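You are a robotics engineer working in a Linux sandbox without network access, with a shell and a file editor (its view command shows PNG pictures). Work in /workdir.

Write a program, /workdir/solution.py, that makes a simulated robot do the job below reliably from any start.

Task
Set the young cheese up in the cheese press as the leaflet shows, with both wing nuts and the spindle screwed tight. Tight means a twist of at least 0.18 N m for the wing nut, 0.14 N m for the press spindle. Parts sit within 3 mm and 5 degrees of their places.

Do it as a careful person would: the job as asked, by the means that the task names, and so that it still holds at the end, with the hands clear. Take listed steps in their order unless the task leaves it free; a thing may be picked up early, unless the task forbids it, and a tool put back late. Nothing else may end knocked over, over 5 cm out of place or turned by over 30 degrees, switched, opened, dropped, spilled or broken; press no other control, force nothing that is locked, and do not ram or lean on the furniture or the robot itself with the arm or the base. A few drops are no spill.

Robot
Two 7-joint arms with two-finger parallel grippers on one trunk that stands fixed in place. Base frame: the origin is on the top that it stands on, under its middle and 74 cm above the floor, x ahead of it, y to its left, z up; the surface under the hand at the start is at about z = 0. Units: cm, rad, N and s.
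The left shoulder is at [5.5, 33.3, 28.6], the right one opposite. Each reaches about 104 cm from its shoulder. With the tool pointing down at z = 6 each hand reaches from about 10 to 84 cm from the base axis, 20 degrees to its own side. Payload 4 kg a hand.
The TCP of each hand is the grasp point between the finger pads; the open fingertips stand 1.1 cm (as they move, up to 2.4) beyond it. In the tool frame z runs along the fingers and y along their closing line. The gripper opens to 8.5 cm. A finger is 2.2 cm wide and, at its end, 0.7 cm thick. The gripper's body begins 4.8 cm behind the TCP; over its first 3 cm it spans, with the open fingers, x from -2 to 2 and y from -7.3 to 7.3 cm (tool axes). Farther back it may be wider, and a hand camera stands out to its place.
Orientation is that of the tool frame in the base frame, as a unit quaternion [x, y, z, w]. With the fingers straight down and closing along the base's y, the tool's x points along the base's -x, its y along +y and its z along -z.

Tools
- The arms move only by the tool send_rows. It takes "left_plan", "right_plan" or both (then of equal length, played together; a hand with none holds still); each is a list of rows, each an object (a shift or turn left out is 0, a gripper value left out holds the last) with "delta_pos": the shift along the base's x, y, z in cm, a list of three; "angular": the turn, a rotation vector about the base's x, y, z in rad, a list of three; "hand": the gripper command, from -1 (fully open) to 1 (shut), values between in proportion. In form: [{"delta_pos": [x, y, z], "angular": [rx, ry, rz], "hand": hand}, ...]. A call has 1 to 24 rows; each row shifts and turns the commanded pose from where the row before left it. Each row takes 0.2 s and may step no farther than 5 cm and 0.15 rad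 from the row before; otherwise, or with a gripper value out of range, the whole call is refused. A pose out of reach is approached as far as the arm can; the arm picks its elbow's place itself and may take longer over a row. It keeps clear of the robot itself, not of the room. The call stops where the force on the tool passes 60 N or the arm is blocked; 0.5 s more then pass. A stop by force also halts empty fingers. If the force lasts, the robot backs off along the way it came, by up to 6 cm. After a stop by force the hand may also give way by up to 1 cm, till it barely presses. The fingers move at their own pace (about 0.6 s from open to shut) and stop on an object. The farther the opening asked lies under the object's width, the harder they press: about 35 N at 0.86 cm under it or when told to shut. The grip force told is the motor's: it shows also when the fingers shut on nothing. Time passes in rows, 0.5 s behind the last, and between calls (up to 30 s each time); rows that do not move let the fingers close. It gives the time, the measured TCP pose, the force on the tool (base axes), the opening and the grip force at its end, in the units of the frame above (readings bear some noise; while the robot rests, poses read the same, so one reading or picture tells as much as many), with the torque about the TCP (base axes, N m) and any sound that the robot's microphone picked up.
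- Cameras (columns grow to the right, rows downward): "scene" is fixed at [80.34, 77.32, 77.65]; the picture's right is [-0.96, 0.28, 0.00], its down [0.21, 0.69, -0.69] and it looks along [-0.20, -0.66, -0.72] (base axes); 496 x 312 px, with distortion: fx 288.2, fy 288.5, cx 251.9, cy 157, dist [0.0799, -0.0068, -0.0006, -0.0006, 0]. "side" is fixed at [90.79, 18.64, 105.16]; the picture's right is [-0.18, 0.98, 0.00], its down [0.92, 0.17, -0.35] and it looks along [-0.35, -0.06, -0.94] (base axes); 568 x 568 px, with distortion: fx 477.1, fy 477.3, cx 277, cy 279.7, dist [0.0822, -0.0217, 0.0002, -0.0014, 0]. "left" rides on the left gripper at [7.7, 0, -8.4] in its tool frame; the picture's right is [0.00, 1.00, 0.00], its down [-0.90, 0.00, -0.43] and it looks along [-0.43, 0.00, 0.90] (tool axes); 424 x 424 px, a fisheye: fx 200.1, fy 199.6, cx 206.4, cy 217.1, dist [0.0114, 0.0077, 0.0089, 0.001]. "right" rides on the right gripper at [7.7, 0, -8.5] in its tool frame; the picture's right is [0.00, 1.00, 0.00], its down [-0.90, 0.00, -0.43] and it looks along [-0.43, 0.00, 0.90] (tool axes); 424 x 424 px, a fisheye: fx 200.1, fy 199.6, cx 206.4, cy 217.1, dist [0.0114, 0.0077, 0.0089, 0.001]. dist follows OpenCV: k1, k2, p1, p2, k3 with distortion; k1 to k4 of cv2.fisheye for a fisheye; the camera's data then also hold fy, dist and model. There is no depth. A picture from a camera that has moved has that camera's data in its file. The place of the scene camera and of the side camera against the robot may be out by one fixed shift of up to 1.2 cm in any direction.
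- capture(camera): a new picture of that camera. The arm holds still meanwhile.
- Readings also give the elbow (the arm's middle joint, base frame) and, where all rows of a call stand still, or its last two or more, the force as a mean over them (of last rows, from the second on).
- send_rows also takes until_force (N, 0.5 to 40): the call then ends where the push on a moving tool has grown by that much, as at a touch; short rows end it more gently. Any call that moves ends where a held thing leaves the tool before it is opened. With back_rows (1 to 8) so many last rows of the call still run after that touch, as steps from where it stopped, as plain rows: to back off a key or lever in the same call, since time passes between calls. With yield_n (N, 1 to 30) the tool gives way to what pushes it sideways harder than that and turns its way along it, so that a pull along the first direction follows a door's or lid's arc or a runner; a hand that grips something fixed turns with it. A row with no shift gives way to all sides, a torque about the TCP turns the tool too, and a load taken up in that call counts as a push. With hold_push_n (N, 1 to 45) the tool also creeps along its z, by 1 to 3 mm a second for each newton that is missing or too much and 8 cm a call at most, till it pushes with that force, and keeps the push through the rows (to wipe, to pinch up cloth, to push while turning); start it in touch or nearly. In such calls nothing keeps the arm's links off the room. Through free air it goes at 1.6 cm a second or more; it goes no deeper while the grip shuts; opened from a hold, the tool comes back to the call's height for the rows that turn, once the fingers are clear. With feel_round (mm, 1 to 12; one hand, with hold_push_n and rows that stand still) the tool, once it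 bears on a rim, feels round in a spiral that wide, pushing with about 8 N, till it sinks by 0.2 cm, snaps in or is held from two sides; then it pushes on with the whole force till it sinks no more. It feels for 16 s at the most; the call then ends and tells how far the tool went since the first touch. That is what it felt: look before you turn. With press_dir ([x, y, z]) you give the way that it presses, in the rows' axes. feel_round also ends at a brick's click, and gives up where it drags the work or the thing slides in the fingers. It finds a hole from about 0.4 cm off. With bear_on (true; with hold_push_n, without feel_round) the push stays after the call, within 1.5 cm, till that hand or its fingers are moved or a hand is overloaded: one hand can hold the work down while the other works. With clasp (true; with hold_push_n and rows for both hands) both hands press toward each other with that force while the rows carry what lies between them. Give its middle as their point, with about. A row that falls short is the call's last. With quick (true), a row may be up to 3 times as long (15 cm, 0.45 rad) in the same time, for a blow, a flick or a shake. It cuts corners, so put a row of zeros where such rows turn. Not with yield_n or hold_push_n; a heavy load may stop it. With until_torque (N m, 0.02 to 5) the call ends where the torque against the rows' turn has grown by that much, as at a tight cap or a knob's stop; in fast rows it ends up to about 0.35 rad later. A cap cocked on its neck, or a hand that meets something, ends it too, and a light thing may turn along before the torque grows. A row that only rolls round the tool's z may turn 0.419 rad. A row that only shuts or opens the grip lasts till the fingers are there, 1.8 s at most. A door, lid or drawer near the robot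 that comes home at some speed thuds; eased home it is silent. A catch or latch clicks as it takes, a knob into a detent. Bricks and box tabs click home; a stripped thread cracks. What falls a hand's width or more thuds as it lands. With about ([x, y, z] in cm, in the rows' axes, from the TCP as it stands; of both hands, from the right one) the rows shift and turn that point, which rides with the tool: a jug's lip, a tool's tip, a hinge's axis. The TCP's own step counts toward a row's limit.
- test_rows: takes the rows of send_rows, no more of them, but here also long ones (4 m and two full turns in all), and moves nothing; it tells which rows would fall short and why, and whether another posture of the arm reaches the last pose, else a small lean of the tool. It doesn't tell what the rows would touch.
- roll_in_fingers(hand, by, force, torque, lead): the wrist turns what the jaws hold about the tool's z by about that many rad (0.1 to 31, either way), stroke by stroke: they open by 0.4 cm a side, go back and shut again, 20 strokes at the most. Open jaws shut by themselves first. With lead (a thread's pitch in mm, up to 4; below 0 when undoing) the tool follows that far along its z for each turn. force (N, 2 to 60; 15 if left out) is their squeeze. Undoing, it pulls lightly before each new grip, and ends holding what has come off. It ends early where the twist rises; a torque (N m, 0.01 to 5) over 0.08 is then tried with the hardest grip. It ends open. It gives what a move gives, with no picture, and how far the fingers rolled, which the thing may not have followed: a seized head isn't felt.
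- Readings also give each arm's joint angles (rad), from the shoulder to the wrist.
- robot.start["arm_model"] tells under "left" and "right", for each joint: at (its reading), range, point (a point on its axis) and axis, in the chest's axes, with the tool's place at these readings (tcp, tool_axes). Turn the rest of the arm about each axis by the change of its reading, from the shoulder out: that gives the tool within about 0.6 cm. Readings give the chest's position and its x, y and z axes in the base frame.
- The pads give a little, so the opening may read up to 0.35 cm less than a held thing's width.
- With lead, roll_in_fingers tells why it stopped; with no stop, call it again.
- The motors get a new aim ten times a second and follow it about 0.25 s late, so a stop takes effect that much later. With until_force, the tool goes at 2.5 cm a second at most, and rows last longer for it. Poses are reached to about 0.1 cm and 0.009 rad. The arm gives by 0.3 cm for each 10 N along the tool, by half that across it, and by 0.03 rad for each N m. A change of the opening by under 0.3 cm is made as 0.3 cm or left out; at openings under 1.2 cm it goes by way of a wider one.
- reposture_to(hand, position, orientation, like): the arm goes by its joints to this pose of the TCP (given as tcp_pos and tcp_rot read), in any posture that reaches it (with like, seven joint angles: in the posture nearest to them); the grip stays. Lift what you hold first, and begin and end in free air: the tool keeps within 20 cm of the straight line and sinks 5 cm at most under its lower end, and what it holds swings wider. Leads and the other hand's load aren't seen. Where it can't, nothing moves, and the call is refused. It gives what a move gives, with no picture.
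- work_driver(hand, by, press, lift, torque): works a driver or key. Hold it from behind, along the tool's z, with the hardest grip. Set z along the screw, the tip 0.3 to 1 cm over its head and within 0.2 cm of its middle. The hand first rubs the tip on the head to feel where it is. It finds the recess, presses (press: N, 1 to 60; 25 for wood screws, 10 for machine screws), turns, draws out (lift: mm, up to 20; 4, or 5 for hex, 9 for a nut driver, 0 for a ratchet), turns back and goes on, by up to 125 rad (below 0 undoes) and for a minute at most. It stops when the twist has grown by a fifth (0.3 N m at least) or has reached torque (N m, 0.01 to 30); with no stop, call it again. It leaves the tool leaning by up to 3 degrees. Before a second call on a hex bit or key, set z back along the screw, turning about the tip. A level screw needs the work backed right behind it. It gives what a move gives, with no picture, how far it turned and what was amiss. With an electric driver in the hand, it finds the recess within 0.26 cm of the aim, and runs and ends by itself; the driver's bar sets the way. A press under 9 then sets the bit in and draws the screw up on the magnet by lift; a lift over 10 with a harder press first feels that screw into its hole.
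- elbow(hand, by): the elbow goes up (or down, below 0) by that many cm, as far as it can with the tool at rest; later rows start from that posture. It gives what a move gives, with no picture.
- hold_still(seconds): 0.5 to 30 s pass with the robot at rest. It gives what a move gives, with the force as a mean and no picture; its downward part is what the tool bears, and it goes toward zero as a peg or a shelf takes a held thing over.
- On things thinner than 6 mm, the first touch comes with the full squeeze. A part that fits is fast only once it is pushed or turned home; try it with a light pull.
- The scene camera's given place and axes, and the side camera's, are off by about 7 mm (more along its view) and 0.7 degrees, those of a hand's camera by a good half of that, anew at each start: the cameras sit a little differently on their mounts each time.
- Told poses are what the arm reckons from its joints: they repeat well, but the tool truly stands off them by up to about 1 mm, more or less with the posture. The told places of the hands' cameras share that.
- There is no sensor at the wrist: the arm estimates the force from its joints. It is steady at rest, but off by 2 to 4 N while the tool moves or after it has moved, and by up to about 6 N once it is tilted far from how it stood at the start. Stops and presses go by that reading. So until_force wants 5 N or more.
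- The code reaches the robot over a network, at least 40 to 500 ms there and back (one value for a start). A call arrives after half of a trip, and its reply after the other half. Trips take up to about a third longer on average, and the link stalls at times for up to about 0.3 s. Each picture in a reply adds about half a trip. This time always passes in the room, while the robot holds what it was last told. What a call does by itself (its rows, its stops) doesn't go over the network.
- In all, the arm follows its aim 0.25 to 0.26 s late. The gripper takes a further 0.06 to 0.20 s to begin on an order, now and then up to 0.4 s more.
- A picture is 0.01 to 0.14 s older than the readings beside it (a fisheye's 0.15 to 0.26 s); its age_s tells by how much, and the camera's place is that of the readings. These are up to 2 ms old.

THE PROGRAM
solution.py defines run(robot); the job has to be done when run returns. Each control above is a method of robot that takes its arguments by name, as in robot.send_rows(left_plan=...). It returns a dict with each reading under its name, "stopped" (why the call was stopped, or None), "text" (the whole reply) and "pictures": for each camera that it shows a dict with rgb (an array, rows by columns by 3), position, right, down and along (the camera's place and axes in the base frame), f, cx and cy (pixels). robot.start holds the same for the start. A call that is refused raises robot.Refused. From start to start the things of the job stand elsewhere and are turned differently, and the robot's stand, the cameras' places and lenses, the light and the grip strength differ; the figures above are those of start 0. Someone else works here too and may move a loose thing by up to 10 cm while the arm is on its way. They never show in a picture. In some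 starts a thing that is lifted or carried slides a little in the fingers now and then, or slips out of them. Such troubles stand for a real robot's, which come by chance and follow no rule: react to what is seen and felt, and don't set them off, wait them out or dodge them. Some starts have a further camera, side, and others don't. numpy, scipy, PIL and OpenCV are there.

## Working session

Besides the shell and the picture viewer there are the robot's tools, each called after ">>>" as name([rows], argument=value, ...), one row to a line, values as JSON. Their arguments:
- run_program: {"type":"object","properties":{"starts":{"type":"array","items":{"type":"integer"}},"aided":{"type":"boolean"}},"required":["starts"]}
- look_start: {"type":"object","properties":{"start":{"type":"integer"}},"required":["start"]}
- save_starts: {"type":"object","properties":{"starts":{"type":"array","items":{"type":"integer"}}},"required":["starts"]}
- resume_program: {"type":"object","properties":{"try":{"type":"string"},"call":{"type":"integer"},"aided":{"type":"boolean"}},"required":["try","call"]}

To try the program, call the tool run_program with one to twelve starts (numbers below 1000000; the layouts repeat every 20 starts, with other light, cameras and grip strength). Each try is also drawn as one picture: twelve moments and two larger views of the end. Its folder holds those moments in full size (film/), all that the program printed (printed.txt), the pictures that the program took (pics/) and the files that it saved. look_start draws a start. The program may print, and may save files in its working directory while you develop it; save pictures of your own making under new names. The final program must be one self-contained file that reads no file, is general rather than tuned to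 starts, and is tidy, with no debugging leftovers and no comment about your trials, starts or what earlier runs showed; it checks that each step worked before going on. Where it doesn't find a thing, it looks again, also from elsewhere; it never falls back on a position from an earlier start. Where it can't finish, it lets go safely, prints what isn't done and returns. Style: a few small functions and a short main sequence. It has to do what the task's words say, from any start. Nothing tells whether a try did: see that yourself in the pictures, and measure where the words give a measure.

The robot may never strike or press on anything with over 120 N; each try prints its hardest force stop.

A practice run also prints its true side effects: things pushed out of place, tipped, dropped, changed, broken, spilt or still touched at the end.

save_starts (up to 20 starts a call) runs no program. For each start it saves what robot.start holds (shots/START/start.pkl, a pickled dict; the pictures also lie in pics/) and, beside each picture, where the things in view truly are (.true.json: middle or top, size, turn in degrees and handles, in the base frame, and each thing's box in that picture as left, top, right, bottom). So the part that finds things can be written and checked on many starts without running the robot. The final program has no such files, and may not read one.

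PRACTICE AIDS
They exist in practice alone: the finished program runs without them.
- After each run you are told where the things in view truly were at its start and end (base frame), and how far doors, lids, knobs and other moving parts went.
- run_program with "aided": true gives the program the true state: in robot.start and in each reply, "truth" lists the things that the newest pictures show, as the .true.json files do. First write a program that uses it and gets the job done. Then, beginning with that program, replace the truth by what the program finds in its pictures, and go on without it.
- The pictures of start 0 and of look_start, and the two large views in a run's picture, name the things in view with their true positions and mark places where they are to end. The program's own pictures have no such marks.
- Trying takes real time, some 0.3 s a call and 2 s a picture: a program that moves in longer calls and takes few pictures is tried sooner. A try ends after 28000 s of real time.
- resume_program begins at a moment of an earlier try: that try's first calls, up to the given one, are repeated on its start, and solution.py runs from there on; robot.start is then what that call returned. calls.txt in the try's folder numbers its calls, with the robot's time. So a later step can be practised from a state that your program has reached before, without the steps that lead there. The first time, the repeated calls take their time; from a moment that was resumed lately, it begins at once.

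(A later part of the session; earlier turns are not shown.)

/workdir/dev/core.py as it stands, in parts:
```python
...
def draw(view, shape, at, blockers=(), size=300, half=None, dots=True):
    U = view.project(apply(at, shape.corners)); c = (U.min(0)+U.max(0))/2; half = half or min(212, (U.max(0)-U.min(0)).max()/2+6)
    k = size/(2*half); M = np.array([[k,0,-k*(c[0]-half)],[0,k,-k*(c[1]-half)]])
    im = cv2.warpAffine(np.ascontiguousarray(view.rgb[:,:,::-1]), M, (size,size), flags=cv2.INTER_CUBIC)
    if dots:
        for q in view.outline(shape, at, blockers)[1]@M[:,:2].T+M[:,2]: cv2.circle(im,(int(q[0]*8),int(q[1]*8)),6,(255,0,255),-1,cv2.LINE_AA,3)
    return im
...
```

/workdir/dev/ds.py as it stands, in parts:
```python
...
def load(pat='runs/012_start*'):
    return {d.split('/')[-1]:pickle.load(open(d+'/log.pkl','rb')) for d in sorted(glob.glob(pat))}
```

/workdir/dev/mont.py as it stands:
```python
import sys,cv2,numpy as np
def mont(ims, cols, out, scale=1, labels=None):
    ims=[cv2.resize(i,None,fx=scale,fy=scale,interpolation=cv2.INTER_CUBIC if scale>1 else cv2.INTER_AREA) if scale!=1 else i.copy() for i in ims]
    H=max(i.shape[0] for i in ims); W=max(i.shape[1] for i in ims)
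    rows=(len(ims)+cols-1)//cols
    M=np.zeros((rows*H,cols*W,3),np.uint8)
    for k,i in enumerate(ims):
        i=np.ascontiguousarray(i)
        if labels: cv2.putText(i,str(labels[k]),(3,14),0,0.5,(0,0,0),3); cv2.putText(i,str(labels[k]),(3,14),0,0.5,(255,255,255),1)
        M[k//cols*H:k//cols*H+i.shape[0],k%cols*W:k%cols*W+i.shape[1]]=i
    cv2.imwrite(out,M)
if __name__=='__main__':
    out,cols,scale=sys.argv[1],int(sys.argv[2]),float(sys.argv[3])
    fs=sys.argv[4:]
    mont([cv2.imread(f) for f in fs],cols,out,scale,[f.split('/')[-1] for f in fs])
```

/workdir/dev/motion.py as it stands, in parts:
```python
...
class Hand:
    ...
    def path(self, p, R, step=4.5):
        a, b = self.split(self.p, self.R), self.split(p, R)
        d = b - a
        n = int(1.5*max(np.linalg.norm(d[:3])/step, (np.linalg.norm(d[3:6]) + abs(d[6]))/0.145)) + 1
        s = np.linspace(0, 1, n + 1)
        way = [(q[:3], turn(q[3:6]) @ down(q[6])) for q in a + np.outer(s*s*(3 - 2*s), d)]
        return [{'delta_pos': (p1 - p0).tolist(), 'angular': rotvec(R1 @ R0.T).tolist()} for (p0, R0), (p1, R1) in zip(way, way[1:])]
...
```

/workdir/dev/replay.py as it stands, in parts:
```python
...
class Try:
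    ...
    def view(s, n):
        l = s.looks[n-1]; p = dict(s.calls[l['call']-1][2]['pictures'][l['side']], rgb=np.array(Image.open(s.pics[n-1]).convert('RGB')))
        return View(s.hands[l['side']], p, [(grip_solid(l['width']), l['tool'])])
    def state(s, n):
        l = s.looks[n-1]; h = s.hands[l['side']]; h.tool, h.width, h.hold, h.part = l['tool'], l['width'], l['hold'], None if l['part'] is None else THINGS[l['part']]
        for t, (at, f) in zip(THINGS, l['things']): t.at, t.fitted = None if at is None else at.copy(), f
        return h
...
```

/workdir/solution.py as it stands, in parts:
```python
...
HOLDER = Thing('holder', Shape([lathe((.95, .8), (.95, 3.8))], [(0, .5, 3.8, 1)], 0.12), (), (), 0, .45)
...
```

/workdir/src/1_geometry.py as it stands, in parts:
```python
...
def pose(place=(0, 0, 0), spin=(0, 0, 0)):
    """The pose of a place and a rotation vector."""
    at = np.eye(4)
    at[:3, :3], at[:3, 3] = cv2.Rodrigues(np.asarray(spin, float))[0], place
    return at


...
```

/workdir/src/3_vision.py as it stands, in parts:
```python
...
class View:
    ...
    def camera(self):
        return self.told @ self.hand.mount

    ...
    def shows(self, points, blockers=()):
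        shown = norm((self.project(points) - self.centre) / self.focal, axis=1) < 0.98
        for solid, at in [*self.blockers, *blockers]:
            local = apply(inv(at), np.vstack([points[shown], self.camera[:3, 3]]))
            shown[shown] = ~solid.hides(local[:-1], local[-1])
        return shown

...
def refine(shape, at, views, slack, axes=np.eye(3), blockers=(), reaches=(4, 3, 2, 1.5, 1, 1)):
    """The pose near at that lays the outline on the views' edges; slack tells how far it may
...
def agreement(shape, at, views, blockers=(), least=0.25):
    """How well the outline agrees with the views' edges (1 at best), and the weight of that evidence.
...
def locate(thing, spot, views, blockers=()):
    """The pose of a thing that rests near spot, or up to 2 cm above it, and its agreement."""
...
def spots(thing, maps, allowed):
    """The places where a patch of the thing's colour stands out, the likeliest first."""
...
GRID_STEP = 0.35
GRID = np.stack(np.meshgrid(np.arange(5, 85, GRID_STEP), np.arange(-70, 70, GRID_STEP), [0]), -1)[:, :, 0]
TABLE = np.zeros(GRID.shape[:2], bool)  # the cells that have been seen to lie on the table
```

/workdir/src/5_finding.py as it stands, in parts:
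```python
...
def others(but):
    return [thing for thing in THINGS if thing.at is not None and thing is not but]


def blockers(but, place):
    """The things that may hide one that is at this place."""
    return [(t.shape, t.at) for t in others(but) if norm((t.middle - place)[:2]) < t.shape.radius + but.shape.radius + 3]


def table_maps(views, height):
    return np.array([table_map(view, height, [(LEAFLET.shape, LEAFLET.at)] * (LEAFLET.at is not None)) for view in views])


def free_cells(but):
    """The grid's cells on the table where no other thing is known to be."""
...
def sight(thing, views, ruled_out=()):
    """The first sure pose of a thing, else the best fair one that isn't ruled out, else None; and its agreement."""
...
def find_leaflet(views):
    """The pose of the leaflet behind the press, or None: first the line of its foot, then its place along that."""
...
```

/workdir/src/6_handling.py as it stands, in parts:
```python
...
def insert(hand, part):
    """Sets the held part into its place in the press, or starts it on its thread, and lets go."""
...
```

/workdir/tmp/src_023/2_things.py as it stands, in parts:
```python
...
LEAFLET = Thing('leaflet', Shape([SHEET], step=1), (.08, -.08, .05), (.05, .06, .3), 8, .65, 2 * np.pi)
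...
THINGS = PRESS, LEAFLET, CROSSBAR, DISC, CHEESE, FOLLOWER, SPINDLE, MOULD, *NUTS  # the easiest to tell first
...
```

```bash
cd /workdir; cat build.py; cat dev/replay.py dev/core.py dev/sub.py dev/footer.py; ls runs | tail -30; nproc; free -g
```

```text
import glob, sys, pickle, base64, zlib
s = ''.join(open(f).read() for f in sorted(glob.glob('src/*.py')))
if 'final' in sys.argv: s = ''.join(l for l in s.splitlines(True) if not l.rstrip().endswith('#dev'))
else: s += open('dev/footer.py').read()
if 'resume' in sys.argv:   # build.py resume RUN SHOT : state as it was at the look after SHOT; resume at the printed call
    i = sys.argv.index('resume'); L = pickle.load(open(glob.glob('runs/%s*' % sys.argv[i+1])[0] + '/log.pkl', 'rb')); n = int(sys.argv[i+2])
    st = dict(things=L['looks'][n]['things'], table=L['table'], hands={l['side']: (l['mount'], l['tint']) for l in L['looks']})
    print('resume at call', L['looks'][n-1]['call'], [f for _, f in st['things']])
    s += '''
import zlib, base64
_st = pickle.loads(zlib.decompress(base64.b64decode(%r)))
def _bearings(hands):
    TABLE[:] = _st['table']
    for h in hands: h.mount, h.tint = _st['hands'][h.side]
    for t, (at, f) in zip(THINGS, _st['things']): t.at, t.fitted = at, f
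get_bearings = _bearings; Hand.untwist = lambda h: None
_install = install
def install(hands, part):
    if not part.fitted: _install(hands, part)
''' % base64.b64encode(zlib.compress(pickle.dumps(st)))
for a in sys.argv[1:]:
    if a.endswith('.py'): s += open(a).read()
open('solution.py', 'w').write(s); compile(s, 'solution.py', 'exec'); print(len(s.splitlines()), 'lines')
"""Try(dir): .view(n) = View of shot n (1-based), .state(n) sets THINGS as they were at that shot, .truth(n)"""
from core import *
import core
from PIL import Image
def _dev(*a, **k): print(*[round(float(x), 2) if isinstance(x, (float, np.floating)) else x for x in a], **k)
core.dev = dev = _dev
class Try:
    def __init__(s, d):
        d = glob.glob('runs/%s*' % d)[0]; s.L = pickle.load(open(d+'/log.pkl','rb')); s.looks = s.L['looks']; s.calls = s.L['calls']
        s.pics = sorted((f for f in glob.glob(d+'/pics/*.png') if not os.path.basename(f).startswith('000')), key=lambda f: int(os.path.basename(f).split('_')[0]))
        s.pics = s.pics[len(s.pics)-len(s.looks):]; s.hands = {}; TABLE[:] = s.L['table']
        for side in ('left', 'right'):
            h = s.hands[side] = Hand(types.SimpleNamespace(start=s.L['start']), side); l = ([l for l in s.looks if l['side'] == side] or s.looks)[-1]; h.mount, h.tint = l['mount'], l['tint']
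    def view(s, n):
        l = s.looks[n-1]; p = dict(s.calls[l['call']-1][2]['pictures'][l['side']], rgb=np.array(Image.open(s.pics[n-1]).convert('RGB')))
        return View(s.hands[l['side']], p, [(grip_solid(l['width']), l['tool'])])
    def state(s, n):
        l = s.looks[n-1]; h = s.hands[l['side']]; h.tool, h.width, h.hold, h.part = l['tool'], l['width'], l['hold'], None if l['part'] is None else THINGS[l['part']]
        for t, (at, f) in zip(THINGS, l['things']): t.at, t.fitted = None if at is None else at.copy(), f
        return h
    def truth(s, n): return s.calls[s.looks[n-1]['call']-1][2].get('truth', [])
import glob, os, pickle, types, time
_root = os.path.dirname(os.path.dirname(os.path.abspath(__file__)))
for _f in sorted(glob.glob(_root+'/src/*.py')): exec(compile(open(_f).read(), _f, 'exec'))
from mont import mont
np.set_printoptions(suppress=True, linewidth=170, precision=2)
class FakeHand:
    def __init__(s): s.mount = np.eye(4); s.tint = np.zeros(3)
def grip_solid(w): return Solid([box(*b.T) for b in gripper_boxes(w)[:-1]])
def dataset(pat='runs/012_start*'):
    out = {}
    for f in sorted(glob.glob(pat)):
        d = pickle.load(open(f+'/log.pkl','rb')); d['hands'] = {'left':FakeHand(),'right':FakeHand()}; S = grip_solid(8.5)
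        for l in d['log']:
            T = np.eye(4); T[:3,:3] = l['R']; T[:3,3] = l['p']; l['tool'] = T
            l['view'] = View(d['hands'][l['side']], l['pic'], [(S, T)])
        for side in ('left','right'):
            L = [l for l in d['log'] if l['side']==side]; M = [inv(l['tool'])@l['view'].told for l in L]
            C = pose(np.mean([m[:3,3] for m in M],0), np.mean([spin_of(m) for m in M],0))
            for l in L: l['tool'] = l['view'].told@inv(C)
        out[int(f.split('start')[-1])] = d
    return out
def draw(view, shape, at, blockers=(), size=300, half=None, dots=True):
    U = view.project(apply(at, shape.corners)); c = (U.min(0)+U.max(0))/2; half = half or min(212, (U.max(0)-U.min(0)).max()/2+6)
    k = size/(2*half); M = np.array([[k,0,-k*(c[0]-half)],[0,k,-k*(c[1]-half)]])
    im = cv2.warpAffine(np.ascontiguousarray(view.rgb[:,:,::-1]), M, (size,size), flags=cv2.INTER_CUBIC)
    if dots:
        for q in view.outline(shape, at, blockers)[1]@M[:,:2].T+M[:,2]: cv2.circle(im,(int(q[0]*8),int(q[1]*8)),6,(255,0,255),-1,cv2.LINE_AA,3)
    return im
def fit_dims(make, dims, items, fixed=(), reach=1.0):
    """one GN step on dimensions; items = [(view, pose, blockers)]"""
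    from scipy.spatial import cKDTree
    S = make(**dims); keys = [k for k in dims if k not in fixed]; f = lambda s: np.c_[s.points, s.faces[0]+s.faces[1], np.abs(s.tangents)]
    Ds = []
    for k in keys:
        S2 = make(**{**dims, k: dims[k]+0.003}); D = S2.points[cKDTree(f(S2)).query(f(S))[1]]-S.points
        D -= S.tangents*(D*S.tangents).sum(1)[:,None]; D[norm(D,axis=1)>0.012] = 0; Ds.append(D/0.003)
    tree = cKDTree(S.points); J=[]; d=[]; w=[]
    for view, at, bl in items:
        P,u,n,g,_ = view.outline(S, at, bl)
        if not len(P): continue
        i = tree.query(apply(inv(at),P))[1]; a,b = view.seek(u,n,reach); d.append(a); w.append(b)
        J.append(np.array([(D[i]*(g@at[:3,:3])).sum(1) for D in Ds]).T)
    J=np.vstack(J); d=np.concatenate(d); w0=np.concatenate(w); dz=np.zeros(len(keys))
    for _ in range(5):
        W=J.T*w0/(1+(2*(d-J@dz)/reach)**2); dz=np.linalg.solve(W@J+np.eye(len(keys))*400, W@d)
    return {**dims, **{k: dims[k]+v for k,v in zip(keys,dz)}}, np.median(np.abs(d))
NAMES={'press':'cheese press','leaflet':'cheese press leaflet','mould':'cheese mould','cheese':'young cheese','follower':'wooden follower','spindle':'press spindle'}
def truths(T,thing): return [t for t in T if t['name']==NAMES.get(thing.name,thing.name)]
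def centre(thing,at): c=thing.shape.corners; return apply(at,(c.min(0)+c.max(0))/2)
def nearest_truth(T,thing,at): return min(truths(T,thing),key=lambda t:norm(t['centre']-centre(thing,at)))
def sub(p, *pairs):
    s=open(p).read()
    for a,b in pairs:
        assert s.count(a)==1,(p,a,s.count(a)); s=s.replace(a,b)
    open(p,'w').write(s)


# ================================================================ dev only
import pickle, time
np.set_printoptions(suppress=True, linewidth=170, precision=2)
_rec = {'calls': [], 'shots': 0, 't': 0}
def dev(*a, **k): print(*[round(float(x), 2) if isinstance(x, (float, np.floating)) else x for x in a], **k)
class _Proxy:
    def __init__(s, robot): s._r = robot; s.Refused = robot.Refused; s.start = robot.start
    def __getattr__(s, name):
        def call(**k):
            try: r = getattr(s._r, name)(**k)
            except s.Refused as e: _rec['calls'].append((name, k, str(e))); print('REFUSED', name, e); raise
            q = dict(r); q['pictures'] = {c: {a: b for a, b in p.items() if a != 'rgb'} for c, p in r.get('pictures', {}).items()}
            _rec['calls'].append((name, k, q))
            if name == 'capture': _rec['shots'] += 1; print('[%d/%d]' % (len(_rec['calls']), _rec['shots']), end='')
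            for l in r['text'].split('\n'):
                if 'sound' in l or 'hear' in l or 'felt' in l or 'feel' in l: print('TEXT', l[:200])
            if r.get('stopped') and 'asked' not in r['stopped']: print('STOP', len(_rec['calls']), r['stopped'][:110])
            return r
        return call
_look = Hand.look
_rec['looks'] = []
def _look2(hand):
    v = _look(hand)
    _rec['looks'].append(dict(call=len(_rec['calls']), side=hand.side, mount=hand.mount.copy(), tint=hand.tint.copy(), tool=hand.tool.copy(), width=hand.width,
        hold=hand.hold, part=THINGS.index(hand.part) if hand.part else None, things=[(None if t.at is None else t.at.copy(), getattr(t, 'fitted', False)) for t in THINGS]))
    return v
Hand.look = _look2
_run = run
def run(robot):
    import sys, io, traceback
    out, log, t0 = sys.stdout, io.StringIO(), time.time()
    sys.stdout = log
    try: _run(_Proxy(robot))
    except Exception: traceback.print_exc(file=log); print('CRASH')
    finally:
        sys.stdout = out
        open('dev.txt', 'w').write(log.getvalue())
        pickle.dump({'start': {k: v for k, v in robot.start.items() if k != 'pictures'}, 'calls': _rec['calls'], 'looks': _rec['looks'], 'table': TABLE}, open('log.pkl', 'wb'))
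        for l in log.getvalue().split('\n'):
            l = l.split(']')[-1] if l.startswith('[') and 'Trying' in l else l
            if any(w in l for w in ('Trying', 'Gave up', 'set up', 'CRASH', 'Error', 'Looking')): print(l[:130])
        print('calls', len(_rec['calls']), 'shots', _rec['shots'], 'real %.0f cpu %.0f mem %.0f' % (time.time() - t0, time.process_time(), __import__('resource').getrusage(0).ru_maxrss / 1e3))
016_start0
017_start0
018_start0
019_start0
020_start0
021_start0
021_start1
021_start3
021_start4
022_start0
023_start10
023_start11
023_start15
023_start16
023_start17
023_start19
023_start2
023_start5
023_start7
023_start8
024_start12
024_start13
024_start14
024_start16
024_start17
024_start18
024_start6
024_start7
024_start8
024_start9
2
               total        used        free      shared  buff/cache   available
Mem:               3           0           3           0           0           3
Swap:              0           0           0
```

```bash
cd /workdir && ls shots | head -30; python3 - <<'E'
import json,glob
for s in range(20):
    fs=sorted(glob.glob(f'shots/{s}/pics/*.true.json'))
    if not fs: 
        print(s,'none'); continue
    seen={}
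    for f in fs:
        d=json.load(open(f))
        things=d if isinstance(d,list) else d.get('things',d)
        for t in things:
            seen[t['name']]=t
    if s==0: print(json.dumps(list(seen.values()))[:3000])
E
```

```text
0
1
10
11
12
13
14
15
16
17
18
19
2
3
4
5
6
7
8
9
[{"name": "cheese press", "centre": [44.3, 12.9, 7.5], "size": [18.4, 12.0, 15.0], "yaw": -97.0, "tilt": 0, "foot_top_z": [0.0, 15.0], "box": [242, 210, 330, 281]}, {"name": "draining disc", "centre": [60.3, -13.8, 2.0], "size": [5.8, 5.8, 0.8], "yaw": 86.0, "tilt": 0, "foot_top_z": [1.6, 2.4], "box": [145, 277, 172, 302]}, {"name": "cheese mould", "centre": [69.7, -11.5, 3.3], "size": [5.8, 5.8, 5.6], "yaw": -109.0, "tilt": 11, "foot_top_z": [-0.1, 6.7], "box": [139, 315, 173, 343]}, {"name": "young cheese", "centre": [48.6, -9.5, 3.0], "size": [4.8, 4.8, 4.4], "yaw": -32.0, "tilt": 0, "foot_top_z": [0.8, 5.2], "box": [176, 232, 200, 257]}, {"name": "wooden follower", "centre": [40.5, -23.0, 2.8], "size": [4.9, 4.9, 3.9], "yaw": 67.0, "tilt": 0, "foot_top_z": [0.8, 4.7], "box": [133, 197, 154, 218]}, {"name": "crossbar", "centre": [61.4, 37.6, 1.6], "size": [16.8, 3.2, 1.6], "yaw": -86.0, "tilt": 0, "foot_top_z": [0.8, 2.4], "box": [344, 323, 423, 344]}, {"name": "press spindle", "centre": [47.5, 46.1, 3.3], "size": [5.0, 5.0, 7.7], "yaw": -72.0, "tilt": 90, "foot_top_z": [0.8, 5.8], "box": [411, 267, 449, 288]}, {"name": "wing nut", "centre": [58.3, 52.0, 1.9], "size": [4.0, 1.8, 2.1], "yaw": -108.0, "tilt": 0, "foot_top_z": [0.8, 2.9], "box": [441, 325, 460, 336]}, {"name": "mould parts board", "centre": [52.4, -19.3, 0.8], "size": [26.0, 29.6, 1.6], "yaw": 86.0, "tilt": 0, "foot_top_z": [0.0, 1.6], "box": [68, 191, 217, 329]}, {"name": "spindle parts board", "centre": [52.1, 39.6, 1.9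], "size": [26.0, 29.6, 3.8], "yaw": 87.0, "tilt": 0, "foot_top_z": [0.0, 3.8], "box": [327, 229, 458, 374]}, {"name": "cheese press leaflet", "centre": [24.8, 7.6, 13.3], "size": [42.0, 19.3, 26.5], "yaw": 92.0, "tilt": 0, "foot_top_z": [0.0, 26.5], "box": [182, 69, 385, 220]}]
```

```bash
cd /workdir; ls runs/024_start9 runs/024_start9/film; grep -n -E "Trying|Gave|roomiest|TEXT|STOP" runs/024_start9/dev.txt | tail -40; cat dev/lg.sh
```

```text
runs/024_start9:
calls.txt
dev.txt
film
film.png
log.pkl
pics
printed.txt
solution.py

runs/024_start9/film:
00_0s.png
01_46s.png
02_67s.png
03_109s.png
04_136s.png
05_225s.png
06_280s.png
07_392s.png
08_491s.png
09_683s.png
10_803s.png
11_922s.png
16:roomiest draining disc 44 3.41 5.8 [ 59.67 -18.1    3.7    0.     0.02  -0.     0.01]
22:roomiest draining disc 9 0.27 5.8 [51.9  -0.9   5.45  0.    0.01 -0.    0.04]
36:roomiest mould 90 4.03 5.8 [ 38.8  -22.1    6.01  -0.    -0.     0.     0.03]
42:roomiest mould 14 1.34 5.8 [51.85 -0.91  7.79 -0.   -0.    0.    0.05]
56:roomiest cheese 95 5.36 4.8 [ 53.28 -20.46   6.1   -0.    -0.     0.     0.03]
62:roomiest cheese 19 0.42 4.8 [51.9  -1.07 10.7   0.01 -0.    0.    0.05]
78:roomiest follower 95 5.49 2.4 [ 59.19 -30.98   5.15  -0.     0.     0.     0.01]
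84:roomiest follower 19 0.58 2.4 [51.88 -0.9  11.21 -0.01  0.    0.    0.02]
100:roomiest crossbar 10 3.8 3.2 [63.82 37.49  3.52  0.   -0.03  0.    1.43]
106:roomiest crossbar 1 1.86 3.2 [51.84 -0.93 14.87 -0.   -0.    0.    0.51]
121:roomiest wing nut 5 3.94 1.8 [58.24 24.09  3.77 -0.01  0.02  0.   -0.31]
127:roomiest wing nut 19 0.99 1.8 [58.86 -1.74 17.45 -0.03  0.01  0.    1.5 ]
128:TEXT heard: thud
129:STOP 332 stopped in row 16 (left hand): the held thing left the tool; the commanded pose is now the measured one
130:Trying the wing nut again: the wing nut slipped out of the fingers
136:Trying the wing nut again: there is no room for the gripper at the wing nut
140:Trying the wing nut again: there is no room for the gripper at the wing nut
144:Trying the wing nut again: there is no room for the gripper at the wing nut
148:Trying the wing nut again: there is no room for the gripper at the wing nut
152:Trying the wing nut again: there is no room for the gripper at the wing nut
156:Trying the wing nut again: there is no room for the gripper at the wing nut
160:Trying the wing nut again: there is no room for the gripper at the wing nut
164:Trying the wing nut again: there is no room for the gripper at the wing nut
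168:Trying the wing nut again: there is no room for the gripper at the wing nut
172:Trying the wing nut again: there is no room for the gripper at the wing nut
176:Trying the wing nut again: there is no room for the gripper at the wing nut
177:Gave up: the wing nut could not be fitted. Not done: wing nut, wing nut, spindle
#!/bin/bash
# lg.sh RUN from-pattern nlines
awk -v p="$2" '$0~p{f=1} f' runs/$1/dev.txt | awk '!(prev==$0){print} {prev=$0}' | sed 's/\(\[[0-9]*\/[0-9]*\]\)\{1,\}\(\[[0-9]*\/[0-9]*\]\)/\2/' | head -$3 | cut -c1-140
```

View /workdir/start0/pics/000_side.png

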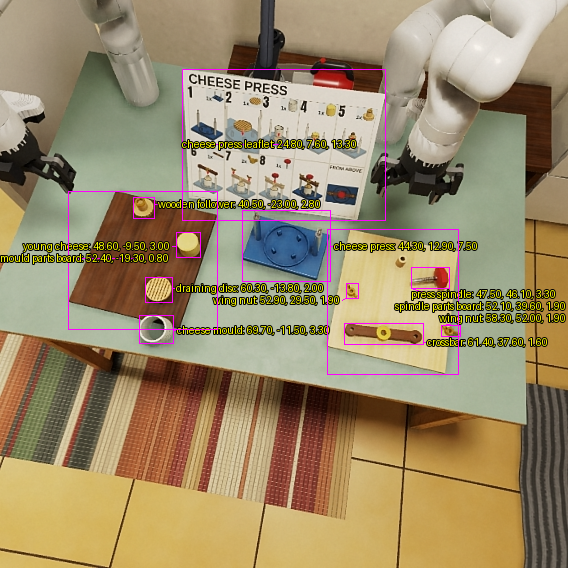

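```bash
cd /workdir && cat > dev/p1.py <<'E'
import sys; sys.path.insert(0,'dev')
from replay import *
import core
core.dev=lambda *a,**k:None
runs=sorted(os.path.basename(r) for r in glob.glob('runs/02[134]_start*'))
ims=[]
for r in runs:
    try: T=Try(r+'/' if False else r) if len(glob.glob('runs/%s*'%r))==1 else None
    except Exception as e: print(r,e); continue
    if T is None: continue
    if len(T.looks[18]['things'])!=len(THINGS): print(r,'old'); continue
    views=[T.view(n) for n in range(1,9)]+[T.view(n) for n in (9,10,11,14,15,16)]
    T.state(19)
    t0=time.time()
    board=[t for t in T.L['start']['truth'] if t['name']=='spindle parts board'][0]
    res=[]
    cells=GRID[::18,::18][free_cells(HOLDER)[::18,::18]|TABLE[::18,::18]]
    for spot in cells:
        showing=[v for v in views if v.shows(spot[None]+2*Z)[0]]
        if len(showing)<2: continue
        nearest=sorted(showing,key=lambda v:norm(v.camera[:3,3]-spot))[:4]
        at,fit=locate(HOLDER,spot,nearest,blockers(HOLDER,spot))
        ij=((at[:3,3]-GRID[0,0])[:2]/GRID_STEP).astype(int).clip(0,[GRID.shape[1]-1,GRID.shape[0]-1])
        res.append((fit,at,nearest,free_cells(HOLDER)[ij[1],ij[0]]))
    res.sort(key=lambda x:-x[0])
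    yaw=np.radians(board['yaw'])
    def loc(at): return (pose(spin=-yaw*Z)[:3,:3]@(at[:3,3]-board['centre']))[:2]
    print(r,len(cells),round(time.time()-t0,1),[(round(f,2),loc(a).round(1),int(fr)) for f,a,_,fr in res[:4]])
    f,a,n,_=res[0]; ims.append(draw(n[0],HOLDER.shape,a,size=160,half=25))
cv2.imwrite('tmp/p1.png',np.vstack([np.hstack((ims+[ims[0]*0]*8)[i:i+8]) for i in range(0,len(ims),8)]))
E
export OMP_NUM_THREADS=1; python3 dev/p1.py 2>&1 | tail -40
```

```text
021_start0 143 4.0 [(np.float64(0.69), array([-0.1,  8.5]), 1), (np.float64(0.64), array([-0.2,  8.5]), 1), (np.float64(0.35), array([-1.4, -8.8]), 0), (np.float64(0.31), array([-8.4, -9.7]), 0)]
021_start1 143 3.6 [(np.float64(0.66), array([0.1, 8.5]), 1), (np.float64(0.65), array([0.1, 8.5]), 1), (np.float64(0.36), array([-36.,  22.]), 0), (np.float64(0.36), array([-36.,  22.]), 0)]
021_start3 146 3.7 [(np.float64(0.41), array([  7.7, -10.3]), 0), (np.float64(0.4), array([  8.2, -10.9]), 0), (np.float64(0.4), array([  7.7, -10.3]), 0), (np.float64(0.38), array([0. , 8.5]), 0)]
021_start4 152 4.2 [(np.float64(0.62), array([-0. ,  8.3]), 0), (np.float64(0.62), array([0. , 8.3]), 0), (np.float64(0.51), array([0. , 8.4]), 0), (np.float64(0.41), array([0. , 8.3]), 0)]
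023_start10 152 4.1 [(np.float64(0.63), array([-0. ,  8.6]), 1), (np.float64(0.63), array([-0. ,  8.6]), 1), (np.float64(0.62), array([-0. ,  8.6]), 1), (np.float64(0.59), array([-0. ,  8.6]), 1)]
023_start11 152 4.0 [(np.float64(0.61), array([0.2, 8.6]), 1), (np.float64(0.61), array([0.2, 8.6]), 1), (np.float64(0.6), array([0.2, 8.6]), 1), (np.float64(0.48), array([0.2, 8.5]), 1)]
023_start15 147 4.1 [(np.float64(0.59), array([0.1, 8.6]), 1), (np.float64(0.59), array([0.1, 8.6]), 1), (np.float64(0.35), array([-38.3,  22.2]), 0), (np.float64(0.34), array([-30.2,  22.3]), 0)]
023_start16 161 4.5 [(np.float64(0.6), array([-0. ,  8.7]), 1), (np.float64(0.59), array([-0. ,  8.7]), 1), (np.float64(0.47), array([ 5.3, -1.3]), 0), (np.float64(0.47), array([ 5.3, -1.3]), 0)]
023_start17 162 4.5 [(np.float64(0.56), array([0.1, 8.6]), 1), (np.float64(0.55), array([0.1, 8.6]), 1), (np.float64(0.49), array([0.1, 8.6]), 1), (np.float64(0.48), array([0.1, 8.6]), 1)]
023_start19 150 4.0 [(np.float64(0.53), array([-0. ,  8.4]), 1), (np.float64(0.41), array([-30.8,  24.3]), 0), (np.float64(0.33), array([-39.1,  24.4]), 0), (np.float64(0.32), array([-29. ,  -1.6]), 1)]
023_start2 158 4.1 [(np.float64(0.63), array([-0.1,  8.5]), 1), (np.float64(0.59), array([-0.1,  8.6]), 1), (np.float64(0.28), array([ 8.7, -8.9]), 0), (np.float64(0.26), array([-51.6,  -3.5]), 0)]
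023_start5 152 4.0 [(np.float64(0.62), array([-0. ,  8.4]), 1), (np.float64(0.62), array([-0. ,  8.4]), 1), (np.float64(0.61), array([-0. ,  8.4]), 1), (np.float64(0.61), array([-0. ,  8.4]), 1)]
023_start7 151 3.9 [(np.float64(0.31), array([3.1, 6. ]), 0), (np.float64(0.3), array([26.2, 35.5]), 0), (np.float64(0.29), array([11.2, -2.7]), 0), (np.float64(0.29), array([11.2, -2.7]), 0)]
023_start8 152 3.8 [(np.float64(0.52), array([0.1, 8.6]), 0), (np.float64(0.36), array([-22.2,  19.9]), 0), (np.float64(0.33), array([10.8,  2.3]), 0), (np.float64(0.3), array([-26.9,   7.3]), 1)]
024_start12 149 3.9 [(np.float64(0.43), array([0.1, 8.5]), 1), (np.float64(0.43), array([0.1, 8.6]), 1), (np.float64(0.4), array([-61.5,  16.1]), 0), (np.float64(0.4), array([-61.2,  16.2]), 0)]
024_start13 152 4.0 [(np.float64(0.56), array([-0.3,  8.5]), 1), (np.float64(0.49), array([-0.3,  8.5]), 1), (np.float64(0.41), array([ 4.6, -9.8]), 0), (np.float64(0.35), array([-2.9, -9.7]), 0)]
024_start14 150 4.0 [(np.float64(0.53), array([0. , 8.6]), 1), (np.float64(0.53), array([0. , 8.6]), 1), (np.float64(0.52), array([0. , 8.6]), 1), (np.float64(0.51), array([-0. ,  8.6]), 1)]
024_start16 161 4.2 [(np.float64(0.6), array([-0.1,  8.7]), 1), (np.float64(0.6), array([-0.1,  8.7]), 1), (np.float64(0.43), array([ 5.3, -1.4]), 0), (np.float64(0.42), array([ 5.3, -1.4]), 0)]
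024_start17 151 4.0 [(np.float64(0.56), array([0.1, 8.5]), 1), (np.float64(0.56), array([0.1, 8.5]), 1), (np.float64(0.5), array([0.1, 8.6]), 1), (np.float64(0.5), array([0.1, 8.6]), 1)]
024_start18 152 4.1 [(np.float64(0.34), array([-71. ,   1.9]), 0), (np.float64(0.29), array([-51.2,  -3.5]), 0), (np.float64(0.29), array([-71.2,   2.2]), 0), (np.float64(0.28), array([-51.6,  -3.7]), 0)]
024_start6 150 4.0 [(np.float64(0.55), array([-0. ,  8.6]), 1), (np.float64(0.54), array([0. , 8.6]), 1), (np.float64(0.43), array([6.6, 5. ]), 0), (np.float64(0.36), array([-11.2,   4.1]), 0)]
024_start7 151 4.0 [(np.float64(0.58), array([-0.1,  8.4]), 1), (np.float64(0.36), array([-31.3,  -2.9]), 1), (np.float64(0.35), array([-33.7,  21.6]), 0), (np.float64(0.33), array([-23. ,  21.5]), 0)]
024_start8 152 3.9 [(np.float64(0.54), array([0.1, 8.6]), 0), (np.float64(0.31), array([-54.6,  -3.2]), 0), (np.float64(0.31), array([-30.2,  20.3]), 0), (np.float64(0.31), array([-54.5,  -3.2]), 0)]
024_start9 152 3.8 [(np.float64(0.6), array([-0.1,  8.3]), 1), (np.float64(0.6), array([-0.1,  8.3]), 1), (np.float64(0.6), array([-0.1,  8.3]), 1), (np.float64(0.4), array([-42.1,  23.2]), 0)]
```

```bash
cd /workdir && cat > dev/p2.py <<'E'
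import sys; sys.path.insert(0,'dev')
from replay import *
import core
core.dev=lambda *a,**k:None
runs=sorted(os.path.basename(r) for r in glob.glob('runs/02[134]_start*'))
ims=[]
for r in runs:
    if len(glob.glob('runs/%s*'%r))!=1: continue
    T=Try(r)
    views=[T.view(n) for n in range(1,9)]+[T.view(n) for n in (9,10,11,14,15,16)]
    T.state(19); LEAFLET.at=find_leaflet(views) if r in('024_start12','024_start18','023_start7') else LEAFLET.at
    board=[t for t in T.L['start']['truth'] if t['name']=='spindle parts board'][0]
    yaw=np.radians(board['yaw'])
    true=np.array(board['centre'])*[1,1,0]+pose(spin=yaw*Z)[:3,:3]@[0,8.5,0]
    maps=table_maps(views,3)
    ij=((true-GRID[0,0])[:2]/GRID_STEP).round().astype(int)
    col=np.nanmedian(maps[:,ij[1]-1:ij[1]+2,ij[0]-1:ij[0]+2,:3].reshape(-1,3),0)
    out=[]
    for colour,spread,patch in (((.3,1.05,-.35),(.25,.5,.7),.8),((.25,.7,-.7),(.2,.4,.6),.7)):
        HOLDER.colour,HOLDER.spread,HOLDER.patch,HOLDER.level=colour,spread,patch,3
        sp=spots(HOLDER,maps,free_cells(HOLDER))
        d=norm(sp-true,axis=1); k=np.flatnonzero(d<3.5)
        out.append(k[0] if len(k) else -1)
    at,fit=sight(HOLDER,views)
    print(r,col,out,round(fit,2),None if at is None else (at[:3,3]-true).round(1))
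E
export OMP_NUM_THREADS=1; python3 dev/p2.py 2>&1 | tail -40
```

```text
021_start0 [ 0.21  0.35 -0.23] [np.int64(0), np.int64(0)] 0.68 [ 0.  -0.1 -0. ]
021_start1 [ 0.2   0.31 -0.2 ] [np.int64(0), np.int64(0)] 0.66 [-0.   0.1  0. ]
021_start3 [ 0.51  0.42 -1.1 ] [-1, -1] 0.32 None
021_start4 [ 0.47  0.43 -1.11] [-1, -1] 0.32 None
023_start10 [ 0.22  0.25 -0.07] [np.int64(5), np.int64(5)] 0.62 [-0.1 -0.   0. ]
023_start11 [ 0.2   0.29 -0.12] [np.int64(0), np.int64(0)] 0.61 [-0.1  0.2 -0. ]
023_start15 [ 0.19  0.32 -0.2 ] [np.int64(0), np.int64(0)] 0.58 [-0.1  0.1 -0. ]
023_start16 [ 0.22  0.28 -0.13] [np.int64(11), np.int64(5)] 0.6 [-0.2 -0.  -0. ]
023_start17 [ 0.17  0.22 -0.09] [np.int64(0), np.int64(0)] 0.56 [-0.1  0.1  0. ]
023_start19 [ 0.26  0.33 -0.21] [np.int64(2), np.int64(0)] 0.53 [0.1 0.  0. ]
023_start2 [ 0.18  0.22 -0.15] [np.int64(1), np.int64(1)] 0.64 [-0.  -0.1 -0. ]
023_start5 [ 0.17  0.19 -0.08] [np.int64(0), np.int64(0)] 0.62 [ 0.1 -0.  -0. ]
023_start7 [ 0.22  0.24 -0.11] [np.int64(0), np.int64(0)] 0.32 None
023_start8 [ 0.26  0.3  -0.21] [-1, -1] 0.32 None
024_start12 [ 0.17  0.2  -0.08] [np.int64(0), np.int64(0)] 0.44 [-0.1  0.1 -0. ]
024_start13 [ 0.21  0.24 -0.19] [np.int64(0), np.int64(0)] 0.58 [ 0.1 -0.3 -0. ]
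024_start14 [0.18 0.2  0.02] [np.int64(0), np.int64(0)] 0.54 [-0.1  0.  -0. ]
024_start16 [ 0.23  0.27 -0.07] [np.int64(9), np.int64(3)] 0.6 [-0.2 -0.1  0. ]
024_start17 [ 0.17  0.19 -0.12] [np.int64(0), np.int64(0)] 0.56 [-0.   0.1  0. ]
024_start18 [ 0.23  0.32 -0.14] [np.int64(1), np.int64(1)] 0.33 [  6.6 -71.   -0. ]
024_start6 [ 0.25  0.31 -0.18] [np.int64(1), np.int64(1)] 0.54 [-0.1  0.  -0. ]
024_start7 [ 0.21  0.27 -0.27] [np.int64(0), np.int64(0)] 0.58 [ 0.1 -0.2 -0. ]
024_start8 [ 0.25  0.26 -0.13] [-1, -1] 0.32 None
024_start9 [ 0.24  0.27 -0.07] [np.int64(0), np.int64(0)] 0.6 [ 0.2 -0.1 -0. ]
```

```bash
cd /workdir && cat > dev/p3.py <<'E'
import sys; sys.path.insert(0,'dev')
from replay import *
import core
core.dev=lambda *a,**k:None
rows=[]
for r in ('023_start7','024_start18','024_start12','024_start7'):
    T=Try(r)
    views=[T.view(n) for n in range(1,9)]+[T.view(n) for n in (9,10,11,14,15,16)]
    T.state(19); LEAFLET.at=find_leaflet(views)
    board=[t for t in T.L['start']['truth'] if t['name']=='spindle parts board'][0]
    yaw=np.radians(board['yaw'])
    true=np.array(board['centre'])*[1,1,0]+pose(spin=yaw*Z)[:3,:3]@[0,8.5,0]
    showing=[v for v in views if v.shows(true[None]+2*Z)[0]]
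    nearest=sorted(showing,key=lambda v:norm(v.camera[:3,3]-true))[:4]
    at=refine(HOLDER.shape,pose(true),nearest,(1,1,0,0,0,0))
    print(r,true,agreement(HOLDER.shape,at,nearest),[round(agreement(HOLDER.shape,at,[v])[0],2) for v in nearest],[t.name for t in others(HOLDER) if norm((t.middle-true)[:2])<t.shape.radius+5])
    rows.append(np.hstack([draw(v,HOLDER.shape,at,size=200,half=25,dots=d) for v in nearest[:3] for d in (0,1)]))
cv2.imwrite('tmp/p1.png',np.vstack(rows))
E
export OMP_NUM_THREADS=1; python3 dev/p3.py 2>&1 | tail -40
```

```text
023_start7 [43.35 30.19  0.  ] (np.float64(0.29011071985043424), np.float64(-3.363711090060221)) [np.float64(0.48), np.float64(0.13), np.float64(0.15), np.float64(0.4)] ['crossbar', 'spindle']
024_start18 [45.5 28.5  0. ] (np.float64(0.15798777711746242), np.float64(-10.729266716764384)) [np.float64(0.49), np.float64(0.2), np.float64(-0.03), np.float64(-0.01)] []
024_start12 [45.4  27.25  0.  ] (np.float64(0.42994478057062496), np.float64(4.4585658761370865)) [np.float64(0.15), np.float64(0.36), np.float64(0.62), np.float64(0.58)] ['spindle']
024_start7 [43.35 30.19  0.  ] (np.float64(0.5811202647140256), np.float64(13.029827629327439)) [np.float64(0.55), np.float64(0.62), np.float64(0.59), np.float64(0.57)] ['crossbar', 'spindle']
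```

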